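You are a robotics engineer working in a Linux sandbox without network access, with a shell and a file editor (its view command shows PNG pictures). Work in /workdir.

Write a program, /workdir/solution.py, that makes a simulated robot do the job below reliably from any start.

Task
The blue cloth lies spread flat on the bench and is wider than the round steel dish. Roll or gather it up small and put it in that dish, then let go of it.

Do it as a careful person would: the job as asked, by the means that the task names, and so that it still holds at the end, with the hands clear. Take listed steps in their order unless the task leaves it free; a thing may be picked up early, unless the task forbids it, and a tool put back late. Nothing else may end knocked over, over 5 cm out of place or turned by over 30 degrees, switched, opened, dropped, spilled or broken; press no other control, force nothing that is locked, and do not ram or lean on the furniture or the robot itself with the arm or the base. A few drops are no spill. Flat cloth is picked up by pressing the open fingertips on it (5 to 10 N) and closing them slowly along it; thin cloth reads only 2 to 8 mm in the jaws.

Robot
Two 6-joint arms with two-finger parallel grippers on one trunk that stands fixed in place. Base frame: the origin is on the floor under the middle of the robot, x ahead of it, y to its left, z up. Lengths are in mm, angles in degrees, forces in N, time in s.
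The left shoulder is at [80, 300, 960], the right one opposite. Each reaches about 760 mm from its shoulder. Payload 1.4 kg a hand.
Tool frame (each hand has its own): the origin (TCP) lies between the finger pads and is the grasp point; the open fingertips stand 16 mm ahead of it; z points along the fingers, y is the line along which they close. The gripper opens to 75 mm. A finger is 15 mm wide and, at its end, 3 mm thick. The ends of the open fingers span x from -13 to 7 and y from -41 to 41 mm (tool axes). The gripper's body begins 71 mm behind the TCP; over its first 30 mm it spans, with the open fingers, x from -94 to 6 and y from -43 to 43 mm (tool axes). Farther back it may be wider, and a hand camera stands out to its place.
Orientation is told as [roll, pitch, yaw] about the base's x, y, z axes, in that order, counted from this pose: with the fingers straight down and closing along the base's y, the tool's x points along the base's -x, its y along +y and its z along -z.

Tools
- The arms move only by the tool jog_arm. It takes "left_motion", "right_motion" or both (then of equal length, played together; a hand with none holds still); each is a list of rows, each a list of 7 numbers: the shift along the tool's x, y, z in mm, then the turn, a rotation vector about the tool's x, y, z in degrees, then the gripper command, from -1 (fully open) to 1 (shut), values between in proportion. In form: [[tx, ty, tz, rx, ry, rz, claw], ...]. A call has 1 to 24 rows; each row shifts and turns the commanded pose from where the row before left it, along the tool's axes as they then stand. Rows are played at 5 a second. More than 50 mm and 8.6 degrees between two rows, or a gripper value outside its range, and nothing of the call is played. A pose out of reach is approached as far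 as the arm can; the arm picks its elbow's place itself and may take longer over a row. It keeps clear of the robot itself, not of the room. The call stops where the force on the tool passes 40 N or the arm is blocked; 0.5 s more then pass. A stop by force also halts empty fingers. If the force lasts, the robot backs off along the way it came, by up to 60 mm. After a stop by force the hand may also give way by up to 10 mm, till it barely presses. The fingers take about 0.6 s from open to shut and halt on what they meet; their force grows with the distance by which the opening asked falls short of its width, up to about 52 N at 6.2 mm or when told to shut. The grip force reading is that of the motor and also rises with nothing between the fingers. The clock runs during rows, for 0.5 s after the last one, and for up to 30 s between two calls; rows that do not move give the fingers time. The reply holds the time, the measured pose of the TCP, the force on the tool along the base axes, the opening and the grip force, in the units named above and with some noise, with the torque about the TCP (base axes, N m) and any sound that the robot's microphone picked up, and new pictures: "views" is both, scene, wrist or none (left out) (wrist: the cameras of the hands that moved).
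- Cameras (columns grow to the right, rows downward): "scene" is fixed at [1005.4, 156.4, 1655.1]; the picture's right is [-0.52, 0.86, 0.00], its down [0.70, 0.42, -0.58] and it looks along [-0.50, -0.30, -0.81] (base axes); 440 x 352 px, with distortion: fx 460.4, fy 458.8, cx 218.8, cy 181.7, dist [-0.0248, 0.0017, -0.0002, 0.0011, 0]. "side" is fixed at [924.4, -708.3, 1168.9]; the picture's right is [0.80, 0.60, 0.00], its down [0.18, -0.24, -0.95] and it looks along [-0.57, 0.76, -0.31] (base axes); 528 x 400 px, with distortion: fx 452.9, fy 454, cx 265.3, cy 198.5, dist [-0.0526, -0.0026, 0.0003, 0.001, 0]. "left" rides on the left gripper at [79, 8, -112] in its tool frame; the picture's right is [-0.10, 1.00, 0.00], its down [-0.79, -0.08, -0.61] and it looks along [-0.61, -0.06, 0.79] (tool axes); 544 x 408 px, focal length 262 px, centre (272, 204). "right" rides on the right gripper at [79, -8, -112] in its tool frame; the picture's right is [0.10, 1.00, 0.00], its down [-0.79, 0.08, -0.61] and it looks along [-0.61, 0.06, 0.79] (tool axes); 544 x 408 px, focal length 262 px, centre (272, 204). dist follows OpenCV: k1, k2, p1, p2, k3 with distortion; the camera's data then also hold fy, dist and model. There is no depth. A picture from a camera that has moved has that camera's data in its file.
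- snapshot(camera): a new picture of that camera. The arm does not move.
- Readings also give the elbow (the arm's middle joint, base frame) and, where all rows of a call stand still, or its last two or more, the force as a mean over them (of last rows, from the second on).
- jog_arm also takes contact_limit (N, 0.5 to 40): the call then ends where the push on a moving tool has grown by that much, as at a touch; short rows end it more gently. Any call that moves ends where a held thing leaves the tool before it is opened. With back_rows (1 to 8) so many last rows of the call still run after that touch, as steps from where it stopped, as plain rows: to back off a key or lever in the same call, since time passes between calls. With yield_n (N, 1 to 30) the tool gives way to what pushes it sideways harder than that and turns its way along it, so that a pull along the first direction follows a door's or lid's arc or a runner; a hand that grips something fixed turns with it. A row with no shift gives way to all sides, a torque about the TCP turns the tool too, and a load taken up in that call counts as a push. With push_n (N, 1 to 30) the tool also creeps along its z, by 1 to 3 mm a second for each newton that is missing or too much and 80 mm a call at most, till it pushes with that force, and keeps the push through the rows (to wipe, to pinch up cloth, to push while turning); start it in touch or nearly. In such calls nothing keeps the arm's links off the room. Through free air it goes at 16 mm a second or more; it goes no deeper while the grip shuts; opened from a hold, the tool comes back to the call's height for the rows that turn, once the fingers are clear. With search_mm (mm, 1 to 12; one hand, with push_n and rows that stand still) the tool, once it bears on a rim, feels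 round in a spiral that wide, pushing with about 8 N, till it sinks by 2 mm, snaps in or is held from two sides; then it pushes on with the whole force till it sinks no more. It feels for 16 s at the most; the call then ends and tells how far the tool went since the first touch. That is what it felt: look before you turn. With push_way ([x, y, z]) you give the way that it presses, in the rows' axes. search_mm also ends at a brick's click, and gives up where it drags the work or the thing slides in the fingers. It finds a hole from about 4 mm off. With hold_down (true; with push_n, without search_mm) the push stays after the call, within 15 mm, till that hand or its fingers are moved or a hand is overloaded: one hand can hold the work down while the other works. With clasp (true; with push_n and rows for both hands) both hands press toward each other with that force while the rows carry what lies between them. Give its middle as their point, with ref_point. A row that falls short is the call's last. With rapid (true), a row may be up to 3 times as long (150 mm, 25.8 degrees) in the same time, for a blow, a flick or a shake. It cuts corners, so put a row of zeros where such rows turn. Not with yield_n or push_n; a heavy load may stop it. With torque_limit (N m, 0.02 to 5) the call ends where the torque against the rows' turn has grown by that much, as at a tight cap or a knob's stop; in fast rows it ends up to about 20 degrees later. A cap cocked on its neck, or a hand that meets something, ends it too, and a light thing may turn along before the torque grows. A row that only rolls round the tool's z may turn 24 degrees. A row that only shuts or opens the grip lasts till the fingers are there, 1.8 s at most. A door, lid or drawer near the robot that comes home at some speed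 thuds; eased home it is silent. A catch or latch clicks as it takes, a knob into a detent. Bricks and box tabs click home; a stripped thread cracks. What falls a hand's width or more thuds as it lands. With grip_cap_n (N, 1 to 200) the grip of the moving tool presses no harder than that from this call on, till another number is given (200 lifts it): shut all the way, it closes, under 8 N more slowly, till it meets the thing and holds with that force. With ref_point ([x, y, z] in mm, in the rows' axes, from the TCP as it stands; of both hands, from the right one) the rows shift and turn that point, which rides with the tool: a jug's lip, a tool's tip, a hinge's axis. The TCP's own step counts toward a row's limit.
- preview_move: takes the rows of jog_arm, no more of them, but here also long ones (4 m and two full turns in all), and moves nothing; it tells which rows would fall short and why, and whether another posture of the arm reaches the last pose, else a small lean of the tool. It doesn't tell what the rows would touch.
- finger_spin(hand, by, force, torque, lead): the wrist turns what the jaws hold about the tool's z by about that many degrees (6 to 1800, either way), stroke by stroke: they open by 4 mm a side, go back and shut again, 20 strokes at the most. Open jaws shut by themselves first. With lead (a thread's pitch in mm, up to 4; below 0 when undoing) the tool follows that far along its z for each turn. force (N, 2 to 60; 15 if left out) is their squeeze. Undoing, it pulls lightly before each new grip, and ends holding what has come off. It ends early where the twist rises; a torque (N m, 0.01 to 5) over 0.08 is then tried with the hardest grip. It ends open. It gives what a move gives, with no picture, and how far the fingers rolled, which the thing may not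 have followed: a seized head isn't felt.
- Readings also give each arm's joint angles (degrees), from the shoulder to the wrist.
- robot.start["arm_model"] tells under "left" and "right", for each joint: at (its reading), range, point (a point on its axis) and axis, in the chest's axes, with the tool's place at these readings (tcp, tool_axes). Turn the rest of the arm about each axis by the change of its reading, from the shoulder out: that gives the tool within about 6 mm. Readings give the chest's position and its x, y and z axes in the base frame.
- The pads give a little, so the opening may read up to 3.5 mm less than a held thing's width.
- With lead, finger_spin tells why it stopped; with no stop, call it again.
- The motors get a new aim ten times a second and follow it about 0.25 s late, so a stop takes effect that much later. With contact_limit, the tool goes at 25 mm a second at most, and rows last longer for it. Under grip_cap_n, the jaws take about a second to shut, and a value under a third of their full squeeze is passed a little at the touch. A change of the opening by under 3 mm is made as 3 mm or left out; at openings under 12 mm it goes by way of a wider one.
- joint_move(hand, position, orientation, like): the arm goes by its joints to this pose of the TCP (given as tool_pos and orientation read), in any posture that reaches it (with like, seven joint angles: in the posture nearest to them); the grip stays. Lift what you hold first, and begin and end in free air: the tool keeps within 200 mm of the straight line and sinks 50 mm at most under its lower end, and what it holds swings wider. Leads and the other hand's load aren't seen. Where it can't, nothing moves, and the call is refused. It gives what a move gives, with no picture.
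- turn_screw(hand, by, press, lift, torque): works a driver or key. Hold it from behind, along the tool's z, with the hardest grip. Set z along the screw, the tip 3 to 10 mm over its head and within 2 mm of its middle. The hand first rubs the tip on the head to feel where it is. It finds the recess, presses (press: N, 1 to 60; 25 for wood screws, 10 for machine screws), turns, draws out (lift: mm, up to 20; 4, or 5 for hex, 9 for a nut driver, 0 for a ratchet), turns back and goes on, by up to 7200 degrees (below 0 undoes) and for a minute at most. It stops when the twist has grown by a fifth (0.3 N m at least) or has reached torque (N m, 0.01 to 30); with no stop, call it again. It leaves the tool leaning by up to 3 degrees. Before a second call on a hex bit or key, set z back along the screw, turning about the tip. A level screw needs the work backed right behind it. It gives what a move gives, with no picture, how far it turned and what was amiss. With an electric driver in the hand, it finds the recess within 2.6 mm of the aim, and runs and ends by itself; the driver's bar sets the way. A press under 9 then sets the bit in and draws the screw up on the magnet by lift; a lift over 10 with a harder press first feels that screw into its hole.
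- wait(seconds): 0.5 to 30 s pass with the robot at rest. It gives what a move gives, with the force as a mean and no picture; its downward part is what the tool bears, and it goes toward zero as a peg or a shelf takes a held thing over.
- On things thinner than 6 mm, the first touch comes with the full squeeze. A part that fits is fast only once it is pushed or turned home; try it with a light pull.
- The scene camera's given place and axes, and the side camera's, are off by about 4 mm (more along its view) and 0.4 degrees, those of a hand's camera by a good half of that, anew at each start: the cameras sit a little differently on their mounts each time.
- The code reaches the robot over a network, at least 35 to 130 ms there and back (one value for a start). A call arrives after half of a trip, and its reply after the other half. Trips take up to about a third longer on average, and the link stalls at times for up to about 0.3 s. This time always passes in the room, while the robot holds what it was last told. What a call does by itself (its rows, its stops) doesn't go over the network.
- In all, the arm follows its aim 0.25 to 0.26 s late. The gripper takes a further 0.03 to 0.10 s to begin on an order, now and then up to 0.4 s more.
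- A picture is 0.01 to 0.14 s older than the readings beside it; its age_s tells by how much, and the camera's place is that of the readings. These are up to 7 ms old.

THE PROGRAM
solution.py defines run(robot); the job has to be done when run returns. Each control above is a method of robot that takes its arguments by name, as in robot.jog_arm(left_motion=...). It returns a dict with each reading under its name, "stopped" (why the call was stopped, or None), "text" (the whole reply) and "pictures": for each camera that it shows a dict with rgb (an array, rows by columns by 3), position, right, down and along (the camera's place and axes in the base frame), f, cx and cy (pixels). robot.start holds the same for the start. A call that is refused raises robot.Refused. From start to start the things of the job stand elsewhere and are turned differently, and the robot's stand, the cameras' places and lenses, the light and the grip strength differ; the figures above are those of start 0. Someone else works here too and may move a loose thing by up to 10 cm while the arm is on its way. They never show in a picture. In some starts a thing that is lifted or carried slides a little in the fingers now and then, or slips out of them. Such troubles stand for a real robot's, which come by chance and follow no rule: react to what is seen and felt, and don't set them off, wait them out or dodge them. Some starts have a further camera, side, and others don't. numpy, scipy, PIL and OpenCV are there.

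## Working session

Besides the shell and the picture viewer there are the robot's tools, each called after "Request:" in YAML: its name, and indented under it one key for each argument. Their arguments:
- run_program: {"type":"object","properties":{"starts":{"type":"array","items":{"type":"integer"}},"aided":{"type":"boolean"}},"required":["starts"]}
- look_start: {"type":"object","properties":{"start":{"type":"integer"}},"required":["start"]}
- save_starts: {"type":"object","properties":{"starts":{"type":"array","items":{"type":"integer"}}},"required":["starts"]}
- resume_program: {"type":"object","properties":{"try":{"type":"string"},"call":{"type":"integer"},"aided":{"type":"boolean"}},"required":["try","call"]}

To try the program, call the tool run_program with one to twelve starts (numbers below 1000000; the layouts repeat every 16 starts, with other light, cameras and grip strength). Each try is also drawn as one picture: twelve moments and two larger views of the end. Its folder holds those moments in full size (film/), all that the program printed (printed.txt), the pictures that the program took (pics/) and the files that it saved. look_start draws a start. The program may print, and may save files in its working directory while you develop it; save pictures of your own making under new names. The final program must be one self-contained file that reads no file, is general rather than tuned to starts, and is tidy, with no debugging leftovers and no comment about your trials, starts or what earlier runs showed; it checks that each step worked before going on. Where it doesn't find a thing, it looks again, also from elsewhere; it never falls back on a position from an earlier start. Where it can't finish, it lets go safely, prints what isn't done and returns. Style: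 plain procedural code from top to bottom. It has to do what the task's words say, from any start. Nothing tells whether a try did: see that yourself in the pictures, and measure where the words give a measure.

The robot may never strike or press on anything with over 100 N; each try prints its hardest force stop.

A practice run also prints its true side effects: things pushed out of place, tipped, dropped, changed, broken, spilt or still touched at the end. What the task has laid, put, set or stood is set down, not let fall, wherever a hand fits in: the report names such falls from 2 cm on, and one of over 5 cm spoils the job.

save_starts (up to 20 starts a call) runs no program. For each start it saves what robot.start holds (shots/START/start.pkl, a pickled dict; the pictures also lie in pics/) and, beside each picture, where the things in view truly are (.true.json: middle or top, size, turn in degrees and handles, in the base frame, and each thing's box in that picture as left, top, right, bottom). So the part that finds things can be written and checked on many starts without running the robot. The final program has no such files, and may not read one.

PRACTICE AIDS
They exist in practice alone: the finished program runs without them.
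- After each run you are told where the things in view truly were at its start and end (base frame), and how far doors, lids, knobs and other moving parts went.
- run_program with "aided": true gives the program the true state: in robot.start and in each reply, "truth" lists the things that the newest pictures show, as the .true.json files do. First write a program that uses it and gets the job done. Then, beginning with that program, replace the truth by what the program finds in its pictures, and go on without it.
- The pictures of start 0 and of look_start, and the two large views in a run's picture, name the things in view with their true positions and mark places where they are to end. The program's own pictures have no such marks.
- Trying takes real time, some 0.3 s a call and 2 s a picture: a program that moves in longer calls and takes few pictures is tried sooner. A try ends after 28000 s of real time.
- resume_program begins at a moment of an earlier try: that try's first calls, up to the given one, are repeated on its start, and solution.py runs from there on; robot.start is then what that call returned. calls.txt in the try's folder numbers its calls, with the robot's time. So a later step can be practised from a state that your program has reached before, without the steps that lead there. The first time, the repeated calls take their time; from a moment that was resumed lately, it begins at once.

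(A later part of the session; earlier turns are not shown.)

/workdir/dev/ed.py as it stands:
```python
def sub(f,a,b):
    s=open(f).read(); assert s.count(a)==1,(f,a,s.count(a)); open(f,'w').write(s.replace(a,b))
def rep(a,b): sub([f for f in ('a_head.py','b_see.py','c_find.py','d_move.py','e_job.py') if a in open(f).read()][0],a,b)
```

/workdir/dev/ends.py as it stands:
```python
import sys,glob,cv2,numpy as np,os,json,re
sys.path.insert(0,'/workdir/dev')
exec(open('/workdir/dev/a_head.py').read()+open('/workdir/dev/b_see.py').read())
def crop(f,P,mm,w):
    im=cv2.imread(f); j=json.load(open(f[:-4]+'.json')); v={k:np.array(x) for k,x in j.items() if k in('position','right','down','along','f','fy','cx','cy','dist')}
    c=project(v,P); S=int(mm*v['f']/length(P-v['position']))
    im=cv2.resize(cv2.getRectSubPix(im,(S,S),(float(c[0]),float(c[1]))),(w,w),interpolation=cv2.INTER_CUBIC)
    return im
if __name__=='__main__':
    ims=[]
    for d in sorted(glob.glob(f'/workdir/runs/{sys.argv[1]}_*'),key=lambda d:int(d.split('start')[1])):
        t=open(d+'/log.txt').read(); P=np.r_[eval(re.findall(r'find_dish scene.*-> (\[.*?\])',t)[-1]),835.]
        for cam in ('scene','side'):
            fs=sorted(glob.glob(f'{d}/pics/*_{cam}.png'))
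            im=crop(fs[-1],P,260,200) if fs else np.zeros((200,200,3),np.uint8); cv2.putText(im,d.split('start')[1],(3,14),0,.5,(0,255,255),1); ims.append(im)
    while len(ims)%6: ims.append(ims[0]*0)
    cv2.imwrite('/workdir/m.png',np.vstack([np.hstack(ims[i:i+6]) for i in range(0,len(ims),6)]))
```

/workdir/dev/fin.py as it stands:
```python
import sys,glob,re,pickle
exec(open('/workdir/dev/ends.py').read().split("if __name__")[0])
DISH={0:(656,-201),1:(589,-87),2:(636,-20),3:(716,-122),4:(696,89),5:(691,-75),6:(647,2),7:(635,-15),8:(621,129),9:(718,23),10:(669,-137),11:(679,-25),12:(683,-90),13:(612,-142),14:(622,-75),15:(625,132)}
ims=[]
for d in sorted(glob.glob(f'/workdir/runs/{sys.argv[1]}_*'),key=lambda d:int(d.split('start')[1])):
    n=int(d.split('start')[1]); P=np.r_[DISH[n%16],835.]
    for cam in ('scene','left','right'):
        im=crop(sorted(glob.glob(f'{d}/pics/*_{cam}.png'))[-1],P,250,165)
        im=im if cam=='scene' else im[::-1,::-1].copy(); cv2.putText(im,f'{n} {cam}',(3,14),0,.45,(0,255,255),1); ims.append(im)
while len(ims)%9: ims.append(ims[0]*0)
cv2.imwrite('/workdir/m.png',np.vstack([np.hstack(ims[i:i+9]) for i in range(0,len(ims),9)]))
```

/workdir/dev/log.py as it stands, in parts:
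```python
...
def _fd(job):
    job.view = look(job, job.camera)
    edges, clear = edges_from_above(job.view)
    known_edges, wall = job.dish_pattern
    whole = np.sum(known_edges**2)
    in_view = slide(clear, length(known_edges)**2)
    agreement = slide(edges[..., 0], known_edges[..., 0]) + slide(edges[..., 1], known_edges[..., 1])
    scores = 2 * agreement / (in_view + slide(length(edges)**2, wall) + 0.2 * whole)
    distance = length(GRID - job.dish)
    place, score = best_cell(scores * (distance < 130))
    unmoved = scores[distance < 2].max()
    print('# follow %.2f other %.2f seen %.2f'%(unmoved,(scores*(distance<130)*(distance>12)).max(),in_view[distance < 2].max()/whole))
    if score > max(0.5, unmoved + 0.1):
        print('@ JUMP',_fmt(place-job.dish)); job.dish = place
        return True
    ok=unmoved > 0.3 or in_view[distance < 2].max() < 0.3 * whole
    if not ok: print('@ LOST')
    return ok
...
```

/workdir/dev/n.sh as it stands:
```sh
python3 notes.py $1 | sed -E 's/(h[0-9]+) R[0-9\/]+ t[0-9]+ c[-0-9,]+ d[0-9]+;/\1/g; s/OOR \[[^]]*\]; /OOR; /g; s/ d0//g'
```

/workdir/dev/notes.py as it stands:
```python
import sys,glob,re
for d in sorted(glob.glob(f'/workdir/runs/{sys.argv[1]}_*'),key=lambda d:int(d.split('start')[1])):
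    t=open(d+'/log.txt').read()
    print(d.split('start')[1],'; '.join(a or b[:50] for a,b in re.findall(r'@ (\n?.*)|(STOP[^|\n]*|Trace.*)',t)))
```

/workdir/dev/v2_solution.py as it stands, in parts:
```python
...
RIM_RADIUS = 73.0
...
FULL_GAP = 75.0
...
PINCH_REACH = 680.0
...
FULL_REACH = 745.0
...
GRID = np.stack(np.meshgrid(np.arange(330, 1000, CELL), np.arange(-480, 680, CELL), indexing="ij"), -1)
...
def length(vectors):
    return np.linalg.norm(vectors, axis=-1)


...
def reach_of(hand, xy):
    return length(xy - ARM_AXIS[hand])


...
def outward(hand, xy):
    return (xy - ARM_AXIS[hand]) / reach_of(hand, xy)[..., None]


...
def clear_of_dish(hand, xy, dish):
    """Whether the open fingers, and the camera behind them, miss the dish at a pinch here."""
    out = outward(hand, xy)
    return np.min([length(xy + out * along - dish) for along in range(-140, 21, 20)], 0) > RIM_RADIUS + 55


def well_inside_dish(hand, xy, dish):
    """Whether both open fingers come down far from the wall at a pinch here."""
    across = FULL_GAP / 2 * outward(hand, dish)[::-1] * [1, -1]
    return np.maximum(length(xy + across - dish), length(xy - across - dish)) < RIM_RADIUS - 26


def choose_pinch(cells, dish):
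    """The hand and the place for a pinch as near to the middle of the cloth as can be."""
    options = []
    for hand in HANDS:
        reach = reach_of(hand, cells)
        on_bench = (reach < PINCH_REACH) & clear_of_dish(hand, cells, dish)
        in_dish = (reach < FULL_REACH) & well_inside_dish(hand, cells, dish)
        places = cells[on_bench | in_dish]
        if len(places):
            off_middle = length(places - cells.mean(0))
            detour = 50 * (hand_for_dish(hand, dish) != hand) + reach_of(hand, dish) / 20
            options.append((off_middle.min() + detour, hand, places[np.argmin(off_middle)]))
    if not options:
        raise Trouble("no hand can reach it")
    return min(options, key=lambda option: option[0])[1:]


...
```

Request:
run_program:
  starts: [1002,549,531,544,522,512,506,509,538,341,517,557]
  aided: true

```text
start 1002: the program ran to its end; ended at 278 s after 148 calls; force stops 0; side effects: none; picture: runs/029_start1002/film.png
truly, at the start (base frame, mm): microfibre cloth middle [660.0, 251.0, 803.0], its own corners [[543.0, 376.0, 803.0], [533.0, 142.0, 804.0], [770.0, 131.0, 803.0], [779.0, 364.0, 803.0]], 100% lying open; steel parts dish middle [669.0, -137.0, 821.0], turned 59.0 degrees
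truly, at the end (base frame, mm): microfibre cloth middle [681.0, -133.0, 836.0], its own corners [[629.0, -188.0, 835.0], [665.0, -193.0, 824.0], [635.0, -119.0, 817.0], [659.0, -173.0, 817.0]], 22% lying open; steel parts dish middle [669.0, -137.0, 821.0], turned 59.0 degrees
truly, parts that move: tester switch slides from 0 (shut) to 22 (open) mm: 0 at the start, 0 to 0 on the way, 0 at the end; right bench drawer slides from 0 (shut) to 605 (open) mm: 0 at the start, 0 to 0 on the way, 0 at the end
The cloth lies gathered in the dish.

start 549: the program ran to its end; ended at 120 s after 68 calls; force stops 0; side effects: none; picture: runs/029_start549/film.png
truly, at the start (base frame, mm): microfibre cloth middle [674.0, 231.0, 803.0], its own corners [[560.0, 358.0, 803.0], [545.0, 125.0, 804.0], [781.0, 108.0, 803.0], [796.0, 342.0, 803.0]], 100% lying open; steel parts dish middle [691.0, -75.0, 821.0], turned 8.0 degrees
truly, at the end (base frame, mm): microfibre cloth middle [693.0, -79.0, 836.0], its own corners [[703.0, -133.0, 817.0], [673.0, -135.0, 833.0], [716.0, -19.0, 825.0], [639.0, -105.0, 817.0]], 21% lying open; steel parts dish middle [691.0, -75.0, 821.0], turned 8.0 degrees
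truly, parts that move: right bench drawer slides from 0 (shut) to 605 (open) mm: 0 at the start, 0 to 0 on the way, 0 at the end; tester switch slides from 0 (shut) to 22 (open) mm: 0 at the start, 0 to 0 on the way, 0 at the end
The cloth lies gathered in the dish.

start 531: the program ran to its end; ended at 187 s after 105 calls; force stops 0; side effects: none; picture: runs/029_start531/film.png
truly, at the start (base frame, mm): microfibre cloth middle [700.0, 252.0, 803.0], its own corners [[577.0, 371.0, 803.0], [579.0, 137.0, 804.0], [816.0, 138.0, 803.0], [813.0, 372.0, 803.0]], 100% lying open; steel parts dish middle [716.0, -122.0, 821.0], turned 7.0 degrees
truly, at the end (base frame, mm): microfibre cloth middle [727.0, -116.0, 834.0], its own corners [[660.0, -131.0, 826.0], [683.0, -179.0, 834.0], [712.0, -149.0, 817.0], [655.0, -127.0, 821.0]], 24% lying open; steel parts dish middle [716.0, -122.0, 821.0], turned 7.0 degrees
truly, parts that move: tester switch slides from 0 (shut) to 22 (open) mm: 0 at the start, 0 to 0 on the way, 0 at the end; right bench drawer slides from 0 (shut) to 605 (open) mm: 0 at the start, 0 to 0 on the way, 0 at the end
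The cloth lies gathered in the dish.

start 544: the program ran to its end; ended at 119 s after 73 calls; force stops 0; side effects: none; picture: runs/029_start544/film.png
truly, at the start (base frame, mm): microfibre cloth middle [641.0, 191.0, 803.0], its own corners [[526.0, 318.0, 803.0], [512.0, 85.0, 804.0], [748.0, 69.0, 803.0], [762.0, 303.0, 803.0]], 100% lying open; steel parts dish middle [656.0, -201.0, 821.0], turned 5.0 degrees
truly, at the end (base frame, mm): microfibre cloth middle [670.0, -204.0, 836.0], its own corners [[647.0, -236.0, 817.0], [583.0, -213.0, 859.0], [645.0, -247.0, 818.0], [650.0, -200.0, 818.0]], 27% lying open; steel parts dish middle [656.0, -201.0, 821.0], turned 5.0 degrees
truly, parts that move: right bench drawer slides from 0 (shut) to 605 (open) mm: 0 at the start, 0 to 0 on the way, 0 at the end; tester switch slides from 0 (shut) to 22 (open) mm: 0 at the start, 0 to 0 on the way, 0 at the end
The cloth lies gathered in the dish.

start 522: the program ran to its end; ended at 116 s after 68 calls; force stops 0; side effects: none; picture: runs/029_start522/film.png
truly, at the start (base frame, mm): microfibre cloth middle [660.0, 251.0, 803.0], its own corners [[543.0, 376.0, 803.0], [533.0, 142.0, 804.0], [770.0, 131.0, 803.0], [779.0, 364.0, 803.0]], 100% lying open; steel parts dish middle [669.0, -137.0, 821.0], turned 59.0 degrees
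truly, at the end (base frame, mm): microfibre cloth middle [674.0, -133.0, 835.0], its own corners [[673.0, -156.0, 818.0], [647.0, -188.0, 817.0], [688.0, -157.0, 817.0], [653.0, -82.0, 828.0]], 25% lying open; steel parts dish middle [669.0, -137.0, 821.0], turned 59.0 degrees
truly, parts that move: tester switch slides from 0 (shut) to 22 (open) mm: 0 at the start, 0 to 0 on the way, 0 at the end; right bench drawer slides from 0 (shut) to 605 (open) mm: 0 at the start, 0 to 0 on the way, 0 at the end
The cloth lies gathered in the dish.

start 512: the program ran to its end; ended at 274 s after 148 calls; force stops 0; side effects: none; picture: runs/029_start512/film.png
truly, at the start (base frame, mm): microfibre cloth middle [641.0, 191.0, 803.0], its own corners [[526.0, 318.0, 803.0], [512.0, 85.0, 804.0], [748.0, 69.0, 803.0], [762.0, 303.0, 803.0]], 100% lying open; steel parts dish middle [656.0, -201.0, 821.0], turned 5.0 degrees
truly, at the end (base frame, mm): microfibre cloth middle [653.0, -204.0, 834.0], its own corners [[640.0, -251.0, 817.0], [698.0, -234.0, 817.0], [669.0, -159.0, 817.0], [695.0, -149.0, 837.0]], 23% lying open; steel parts dish middle [656.0, -201.0, 821.0], turned 5.0 degrees
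truly, parts that move: right bench drawer slides from 0 (shut) to 605 (open) mm: 0 at the start, 0 to 0 on the way, 0 at the end; tester switch slides from 0 (shut) to 22 (open) mm: 0 at the start, 0 to 0 on the way, 0 at the end
The cloth lies gathered in the dish.

start 506: the program ran to its end; ended at 117 s after 68 calls; force stops 0; side effects: none; picture: runs/029_start506/film.png
truly, at the start (base frame, mm): microfibre cloth middle [660.0, 251.0, 803.0], its own corners [[543.0, 376.0, 803.0], [533.0, 142.0, 804.0], [770.0, 131.0, 803.0], [779.0, 364.0, 803.0]], 100% lying open; steel parts dish middle [669.0, -137.0, 821.0], turned 59.0 degrees
truly, at the end (base frame, mm): microfibre cloth middle [670.0, -134.0, 837.0], its own corners [[629.0, -184.0, 826.0], [660.0, -175.0, 822.0], [709.0, -180.0, 817.0], [631.0, -118.0, 816.0]], 22% lying open; steel parts dish middle [669.0, -137.0, 821.0], turned 59.0 degrees
truly, parts that move: tester switch slides from 0 (shut) to 22 (open) mm: 0 at the start, 0 to 0 on the way, 0 at the end; right bench drawer slides from 0 (shut) to 605 (open) mm: 0 at the start, 0 to 0 on the way, 0 at the end
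The cloth lies gathered in the dish.

start 509: the program ran to its end; ended at 119 s after 68 calls; force stops 0; side effects: none; picture: runs/029_start509/film.png
truly, at the start (base frame, mm): microfibre cloth middle [597.0, 261.0, 803.0], its own corners [[468.0, 373.0, 803.0], [483.0, 140.0, 804.0], [719.0, 153.0, 803.0], [704.0, 386.0, 803.0]], 100% lying open; steel parts dish middle [612.0, -142.0, 821.0], turned -74.0 degrees
truly, at the end (base frame, mm): microfibre cloth middle [612.0, -144.0, 834.0], its own corners [[606.0, -103.0, 817.0], [561.0, -181.0, 835.0], [671.0, -134.0, 817.0], [644.0, -86.0, 832.0]], 22% lying open; steel parts dish middle [612.0, -142.0, 821.0], turned -74.0 degrees
truly, parts that move: tester switch slides from 0 (shut) to 22 (open) mm: 0 at the start, 0 to 0 on the way, 0 at the end; right bench drawer slides from 0 (shut) to 605 (open) mm: 0 at the start, 0 to 0 on the way, 0 at the end
The cloth lies gathered in the dish.

start 538: the program ran to its end; ended at 211 s after 114 calls; force stops 0; side effects: none; picture: runs/029_start538/film.png
truly, at the start (base frame, mm): microfibre cloth middle [660.0, 251.0, 803.0], its own corners [[543.0, 376.0, 803.0], [533.0, 142.0, 804.0], [770.0, 131.0, 803.0], [779.0, 364.0, 803.0]], 100% lying open; steel parts dish middle [669.0, -137.0, 821.0], turned 59.0 degrees
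truly, at the end (base frame, mm): microfibre cloth middle [670.0, -132.0, 835.0], its own corners [[640.0, -189.0, 817.0], [631.0, -185.0, 828.0], [693.0, -141.0, 817.0], [650.0, -187.0, 817.0]], 22% lying open; steel parts dish middle [669.0, -137.0, 821.0], turned 59.0 degrees
truly, parts that move: tester switch slides from 0 (shut) to 22 (open) mm: 0 at the start, 0 to 0 on the way, 0 at the end; right bench drawer slides from 0 (shut) to 605 (open) mm: 0 at the start, 0 to 0 on the way, 0 at the end
The cloth lies gathered in the dish.

start 341: the program ran to its end; ended at 114 s after 68 calls; force stops 0; side effects: none; picture: runs/029_start341/film.png
truly, at the start (base frame, mm): microfibre cloth middle [674.0, 231.0, 803.0], its own corners [[560.0, 358.0, 803.0], [545.0, 125.0, 804.0], [781.0, 108.0, 803.0], [796.0, 342.0, 803.0]], 100% lying open; steel parts dish middle [691.0, -75.0, 821.0], turned 8.0 degrees
truly, at the end (base frame, mm): microfibre cloth middle [699.0, -75.0, 834.0], its own corners [[682.0, -50.0, 816.0], [681.0, -95.0, 818.0], [738.0, -114.0, 821.0], [678.0, -21.0, 819.0]], 24% lying open; steel parts dish middle [691.0, -75.0, 821.0], turned 8.0 degrees
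truly, parts that move: right bench drawer slides from 0 (shut) to 605 (open) mm: 0 at the start, 0 to 0 on the way, 0 at the end; tester switch slides from 0 (shut) to 22 (open) mm: 0 at the start, 0 to 0 on the way, 0 at the end
The cloth lies gathered in the dish.

start 517: the program ran to its end; ended at 121 s after 68 calls; force stops 0; side effects: none; picture: runs/029_start517/film.png
truly, at the start (base frame, mm): microfibre cloth middle [674.0, 231.0, 803.0], its own corners [[560.0, 359.0, 803.0], [545.0, 125.0, 804.0], [781.0, 109.0, 803.0], [796.0, 342.0, 803.0]], 100% lying open; steel parts dish middle [691.0, -75.0, 821.0], turned 8.0 degrees
truly, at the end (base frame, mm): microfibre cloth middle [702.0, -75.0, 836.0], its own corners [[625.0, -75.0, 836.0], [693.0, -112.0, 817.0], [742.0, -96.0, 817.0], [710.0, -14.0, 836.0]], 25% lying open; steel parts dish middle [691.0, -75.0, 821.0], turned 8.0 degrees
truly, parts that move: right bench drawer slides from 0 (shut) to 605 (open) mm: 0 at the start, 0 to 0 on the way, 0 at the end; tester switch slides from 0 (shut) to 22 (open) mm: 0 at the start, 0 to 0 on the way, 0 at the end
The cloth lies gathered in the dish.

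start 557: the program ran to its end; ended at 114 s after 68 calls; force stops 0; side effects: none; picture: runs/029_start557/film.png
truly, at the start (base frame, mm): microfibre cloth middle [597.0, 261.0, 803.0], its own corners [[468.0, 373.0, 803.0], [483.0, 140.0, 804.0], [719.0, 153.0, 803.0], [704.0, 386.0, 803.0]], 100% lying open; steel parts dish middle [612.0, -142.0, 821.0], turned -74.0 degrees
truly, at the end (base frame, mm): microfibre cloth middle [619.0, -145.0, 834.0], its own corners [[620.0, -148.0, 817.0], [605.0, -198.0, 817.0], [655.0, -167.0, 817.0], [618.0, -115.0, 825.0]], 25% lying open; steel parts dish middle [612.0, -142.0, 821.0], turned -74.0 degrees
truly, parts that move: tester switch slides from 0 (shut) to 22 (open) mm: 0 at the start, 0 to 0 on the way, 0 at the end; right bench drawer slides from 0 (shut) to 605 (open) mm: 0 at the start, 0 to 0 on the way, 0 at the end
The cloth lies gathered in the dish.
```

```bash
cd /workdir/dev; sh n.sh 029 | sed -E 's/ c-?[0-9]+,-?[0-9]+//g'; python3 fin.py 029
```

```text
341 GO l8; GO r6; h70 F71 R72/50 t64; Lw74; Rw72; F70 R72/50 t64
506 GO l8; GO r6; h68 F69 R66/37 t81; Lw71; Rw73; F69 R66/37 t81
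509 GO l8; GO r3; h71 F71 R64/32 t68; Lw73; Rw72; F71 R64/32 t68
512 GO l7; GO r4; h76 F76 R73/53 t70; Lw85; GO r7; h76 F76 R76/51 t75; Lw81; GO r6; h73 F72 R71/48 t68; Lw70; Rw71; F72 R71/48 t68
517 GO l6; GO r5; h78 F78 R82/56 t75; Lw71; Rw72; F78 R82/56 t75
522 GO l4; GO r10; h70 F73 R72/54 t69; Lw72; Rw73; F73 R72/54 t69
531 GO l8; GO r4; h68 F92 R91/30 t61; GO r10; h73 F74 R76/50 t69; Lw74; Rw74; F74 R76/50 t69
538 GO l6; GO r7; h73 JUMP [-12, -16]; F84 R83/54 t72; JUMP [12, 16]; F85 R87/44 t76; GO r9; h70 F69 R68/46 t66; Lw70; Rw70; F69 R68/46 t66
544 GO l8; GO r8; h90 h82 h98 F78 R83/53 t71; Lw73; Rw72; F78 R83/53 t71
549 GO l7; GO r7; h70 F71 R68/48 t68; Lw72; Rw71; F71 R68/48 t68
557 GO l4; GO r4; h73 F74 R69/50 t61; Lw75; Rw73; F74 R69/50 t61
1002 GO l7; GO r8; h71 F72 R70/46 t63; Lw81; GO r13; h70 F71 R77/56 t68; Lw82; GO r8; h69 OOR; F69 R77/58 t69; Lw79; Rw71; F69 R77/58 t69
```

View /workdir/m.png

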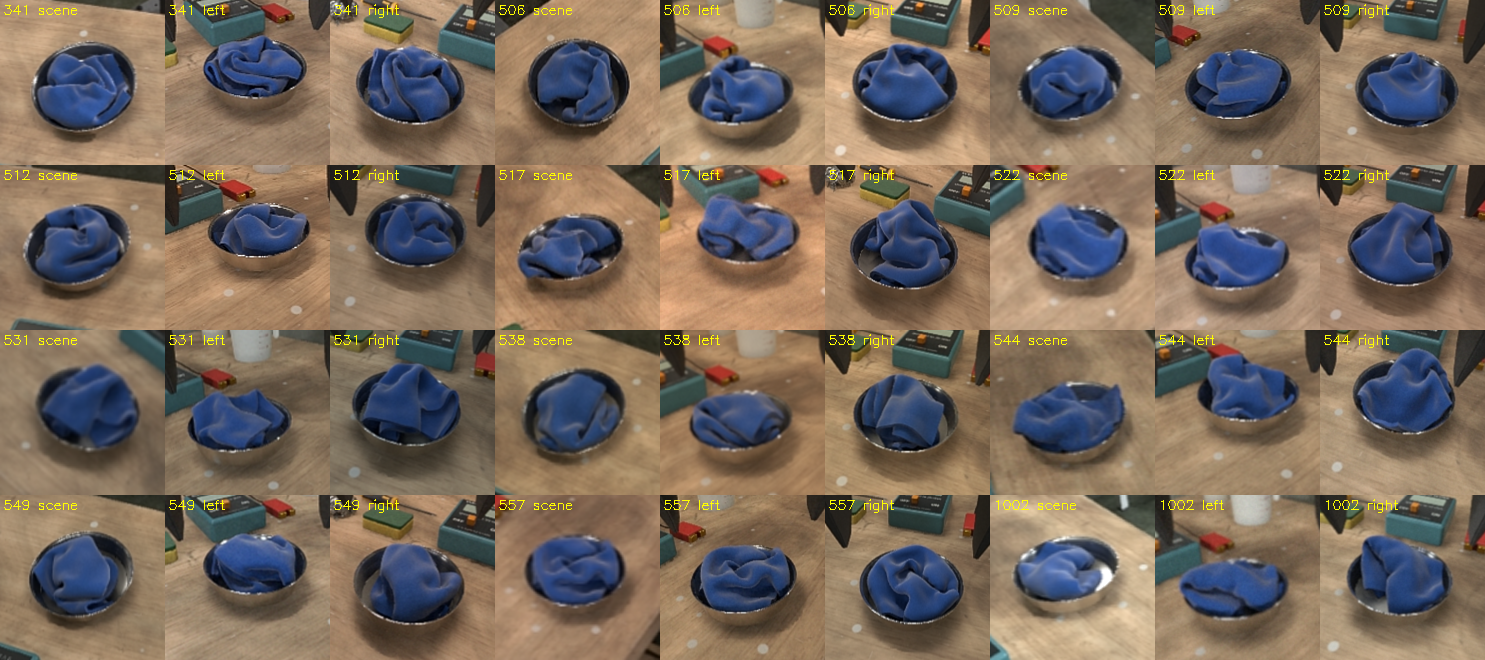

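```bash
cd /workdir; f=runs/029_start538/log.txt; n=$(grep -n "JUMP" $f | head -1 | cut -d: -f1); sed -n "$((n-8)),$((n+26))p" $f | sed -E 's/ tilt [0-9]+//; s/ open [0-9.]+ r .* dish/ dish/; s/aim \[[^]]*\] //' | cut -c1-150; grep -E "^# follow" $f | awk '{printf "%s/%s/%s ",$3,$5,$7}'; echo; grep -B1 -h -E "JUMP|LOST" runs/02[45789]*/log.txt | grep -v '^--' | tr '\n' ' '; python3 - <<'E'
import glob,re,numpy as np
A=np.array([list(map(float,m)) for f in glob.glob('/workdir/runs/02[45789]*/log.txt') for m in re.findall(r'# follow (\S+) other (\S+) seen (\S+)',open(f).read())])
print(len(A)); print(np.percentile(np.c_[A,A[:,0]-A[:,1]],[0,.1,.5,1,5,50],axis=0).round(2))
E
```

```text
  r t88 n1 at [661, -144, 851] F [2, 0, 2] gap 30.8/0  | c [661, -142, 833] rel [-8, -5] top 866 dish [669, -137, 821]
  r t90 n6 at [655, -146, 890] F [11, 4, 1] gap 30.8/0  | c [663, -143, 837] rel [-6, -6] top 872 dish [669, -137, 821]
  r t92 n7 at [655, -146, 988] F [-9, -3, -5] gap 75.0/0  | c [663, -143, 837] rel [-6, -6] top 872 dish [669, -137, 821]
# share 0.00 claw -1.0
* cloth_on_fingers dish=[666, -144] right -> False
* wind_in dish=[666, -144] right -> None
  r t94 n4 at [677, -140, 923] F [-11, -3, -2] gap 50.0/0  | c [663, -143, 837] rel [-6, -6] top 872 dish [669, -137, 821]
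# follow 0.42 other 0.54 seen 0.34
@ JUMP [-12, -16]
* follow_dish dish=[654, -160] -> True
  r t95 n1 at [677, -140, 923] F [-5, -2, 0] gap 50.0/0  | c [663, -143, 837] rel [-6, -6] top 872 dish [669, -137, 821]
  r t97 n6 at [679, -139, 987] F [-7, -2, -4] gap 75.0/0  | c [663, -143, 837] rel [-6, -6] top 872 dish [669, -137, 821]
# share 0.00 claw -1.0
* cloth_on_fingers dish=[654, -160] right -> False
  r t100 n13 at [361, -299, 959] F [3, 0, 1] gap 75.0/0  | c [663, -143, 837] rel [-6, -6] top 872 dish [669, -137, 821]
# follow 0.48 other 0.46 seen 0.24
* follow_dish dish=[654, -160] -> True
* find_crumpled_cloth scene [654, -160] -> cells([666, -151],15480)
@ F84 R83/54 t72 c-6,-6 d0
* measure_spill scene [654, -160] -> spill(11,<20)
* choose_pinch cells([666, -151],15480) [654, -160] -> (right,[666, -150])
  r t104 n13 at [650, -156, 909] F [-9, -3, -1] gap 48.0/0  | c [663, -143, 837] rel [-6, -6] top 872 dish [669, -137, 821]
# follow 0.55 other 0.42 seen 0.16
* follow_dish dish=[654, -160] -> True
* cloth_moved scene scene -> False
  r t106 n7 at [656, -154, 852] F [3, 1, 3] gap 48.0/0  | c [666, -141, 832] rel [-3, -4] top 866 dish [669, -137, 821]
  r t113 n9 at [660, -152, 849] F [-6, -1, 1] gap 8.5/27  | c [668, -140, 832] rel [-1, -3] top 865 dish [669, -137, 821]
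  r t116 n10 at [649, -156, 1046] F [-5, -1, -4] gap 8.2/25  | c [660, -147, 988] rel [-9, -10] top 1048 dish [669, -137, 821]
# share 0.84 claw 1.0
* cloth_on_fingers dish=[654, -160] right -> True
# follow 0.31 other 0.86 seen 0.72
@ JUMP [12, 16]
* follow_dish dish=[666, -144] -> True
  r t119 n11 at [653, -154, 861] F [-7, -1, 1] gap 8.2/25  | c [655, -145, 836] rel [-14, -8] top 870 dish [669, -137, 821]
  r t120 n1 at [655, -154, 863] F [1, 0, 1] gap 37.3/0  | c [656, -143, 837] rel [-13, -6] top 870 dish [669, -137, 821]
0.86/0.37/1.00 0.86/0.37/1.00 0.89/0.37/1.00 0.91/0.39/0.99 0.90/0.38/0.99 0.88/0.40/0.79 0.63/0.50/0.45 0.49/0.46/0.44 0.42/0.54/0.34 0.48/0.46/0.24 0.55/0.42/0.16 0.31/0.86/0.72 0.46/0.37/0.50 0.42/0.37/0.50 0.86/0.41/0.74 0.86/0.40/0.70 0.71/0.39/0.47 0.63/0.51/0.51 0.55/0.52/0.46 0.67/0.48/0.46 0.69/0.46/0.53 0.70/0.46/0.53 
# follow 0.40 other 0.46 seen 0.25 @ JUMP [0, 10] # follow 0.49 other 0.60 seen 0.71 @ JUMP [0, -8] # follow 0.52 other 0.55 seen 0.19 @ JUMP [-4, 4] # follow 0.42 other 0.54 seen 0.34 @ JUMP [-12, -16] # follow 0.31 other 0.86 seen 0.72 @ JUMP [12, 16] 3018
[[-0.01  0.17  0.   -0.55]
 [ 0.    0.2   0.   -0.25]
 [ 0.18  0.23  0.06 -0.1 ]
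 [ 0.31  0.23  0.1  -0.04]
 [ 0.45  0.27  0.18  0.07]
 [ 0.67  0.39  0.43  0.28]]
```

```bash
cd /workdir/dev; python3 - <<'E'
from ed import *
rep('unmoved + 0.1)','unmoved + 0.2)'); sub('log.py','unmoved + 0.1)','unmoved + 0.2)')
rep('''def well_inside_dish(hand, xy, dish):
    """Whether both open fingers come down far from the wall at a pinch here."""
    across = FULL_GAP / 2 * outward(hand, dish)[::-1] * [1, -1]
    return np.maximum(length(xy + across - dish), length(xy - across - dish)) < RIM_RADIUS - 26
''','''def places_in_dish(hand, dish):
    """The places in reach where both open fingers come down well inside the wall of the dish."""
    across = FULL_GAP / 2 * outward(hand, dish)[::-1] * [1, -1]
    outer_finger = np.maximum(length(GRID + across - dish), length(GRID - across - dish))
    return GRID[(outer_finger < RIM_RADIUS - 26) & (reach_of(hand, GRID) < FULL_REACH)]
''')
rep('''        reach = reach_of(hand, cells)
        on_bench = (reach < PINCH_REACH) & clear_of_dish(hand, cells, dish)
        in_dish = (reach < FULL_REACH) & well_inside_dish(hand, cells, dish)
        places = cells[on_bench | in_dish]
''','''        places = cells[(reach_of(hand, cells) < PINCH_REACH) & clear_of_dish(hand, cells, dish)]
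        if length(cells - dish).min() < FULL_GAP / 2:
            places = np.vstack([places, places_in_dish(hand, dish)])
''')
E
cat x6.py
```

```text
_M={}
def setup(robot):
    _M['m']={200:'a',201:'b',202:'c',203:'d',204:'e',205:'f',206:'g',207:'h',209:'j',212:'d2',214:'f2',215:'b2',216:'j',218:'k',222:'h',223:'d',225:'k',226:'d2',228:'c',230:'b',231:'a',232:'f'}[which(robot)]; print('@ mode',_M['m'])
def once(*m):
    if _M['m'] in m and not _M.get('done'): _M['done']=1; return True
def drop(job,hand):
    open_to(job,hand,75); move_to_height(job,hand,job.aim[hand][0][2]+3,1); open_to(job,hand,0); print('@ DROP')
_lo=lower_over
def lower_over(job,hand,xy,way):
    to_dish=len(way)>2
    if once('a'): drop(job,hand)
    if to_dish:
        if once('b'): carry(job,hand,[tips_at(job,hand,xy,CARRY_Z)]); drop(job,hand)
        if once('b2'): carry(job,hand,[tips_at(job,hand,xy+[0,50],CARRY_Z)]); drop(job,hand)
        if once('c'): carry(job,hand,way[:14]); drop(job,hand)
        if once('d'): carry(job,hand,[tips_at(job,hand,xy+[0,95],CARRY_Z)]); drop(job,hand)
        if once('d2'): carry(job,hand,[tips_at(job,hand,xy+[-40,60],CARRY_Z)]); drop(job,hand)
        if once('e'):
            job.dish=xy=xy+[-40,60]; way=spiral(job,hand,UPPER_SPIRAL)
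        if once('f','f2'):
            job.dish=xy=xy+([-40,60] if _M['m']=='f' else [70,0]); way=spiral(job,hand,UPPER_SPIRAL); _M['skip']=1
    return _lo(job,hand,xy,way)
_dm=dish_moved
def dish_moved(job):
    if _M.pop('skip',0): return False
    r=_dm(job)
    if r: print('@ MOVED')
    return r
_fd=find_dish
def find_dish(view):
    if (_M['m']=='g' and view['name']=='scene') or (_M['m']=='h' and view['name'] not in HANDS): return None
    return _fd(view)
_fs=find_spread_cloth
def find_spread_cloth(view):
    if (_M['m']=='g' and view['name']=='scene') or (_M['m']=='h' and view['name'] not in HANDS): return None
    c=_fs(view)
    return c+[-55,-45] if once('k') else c
_cs=close_slowly
def close_slowly(job,hand):
    if once('j'): move_to_height(job,hand,860)
    return _cs(job,hand)
```

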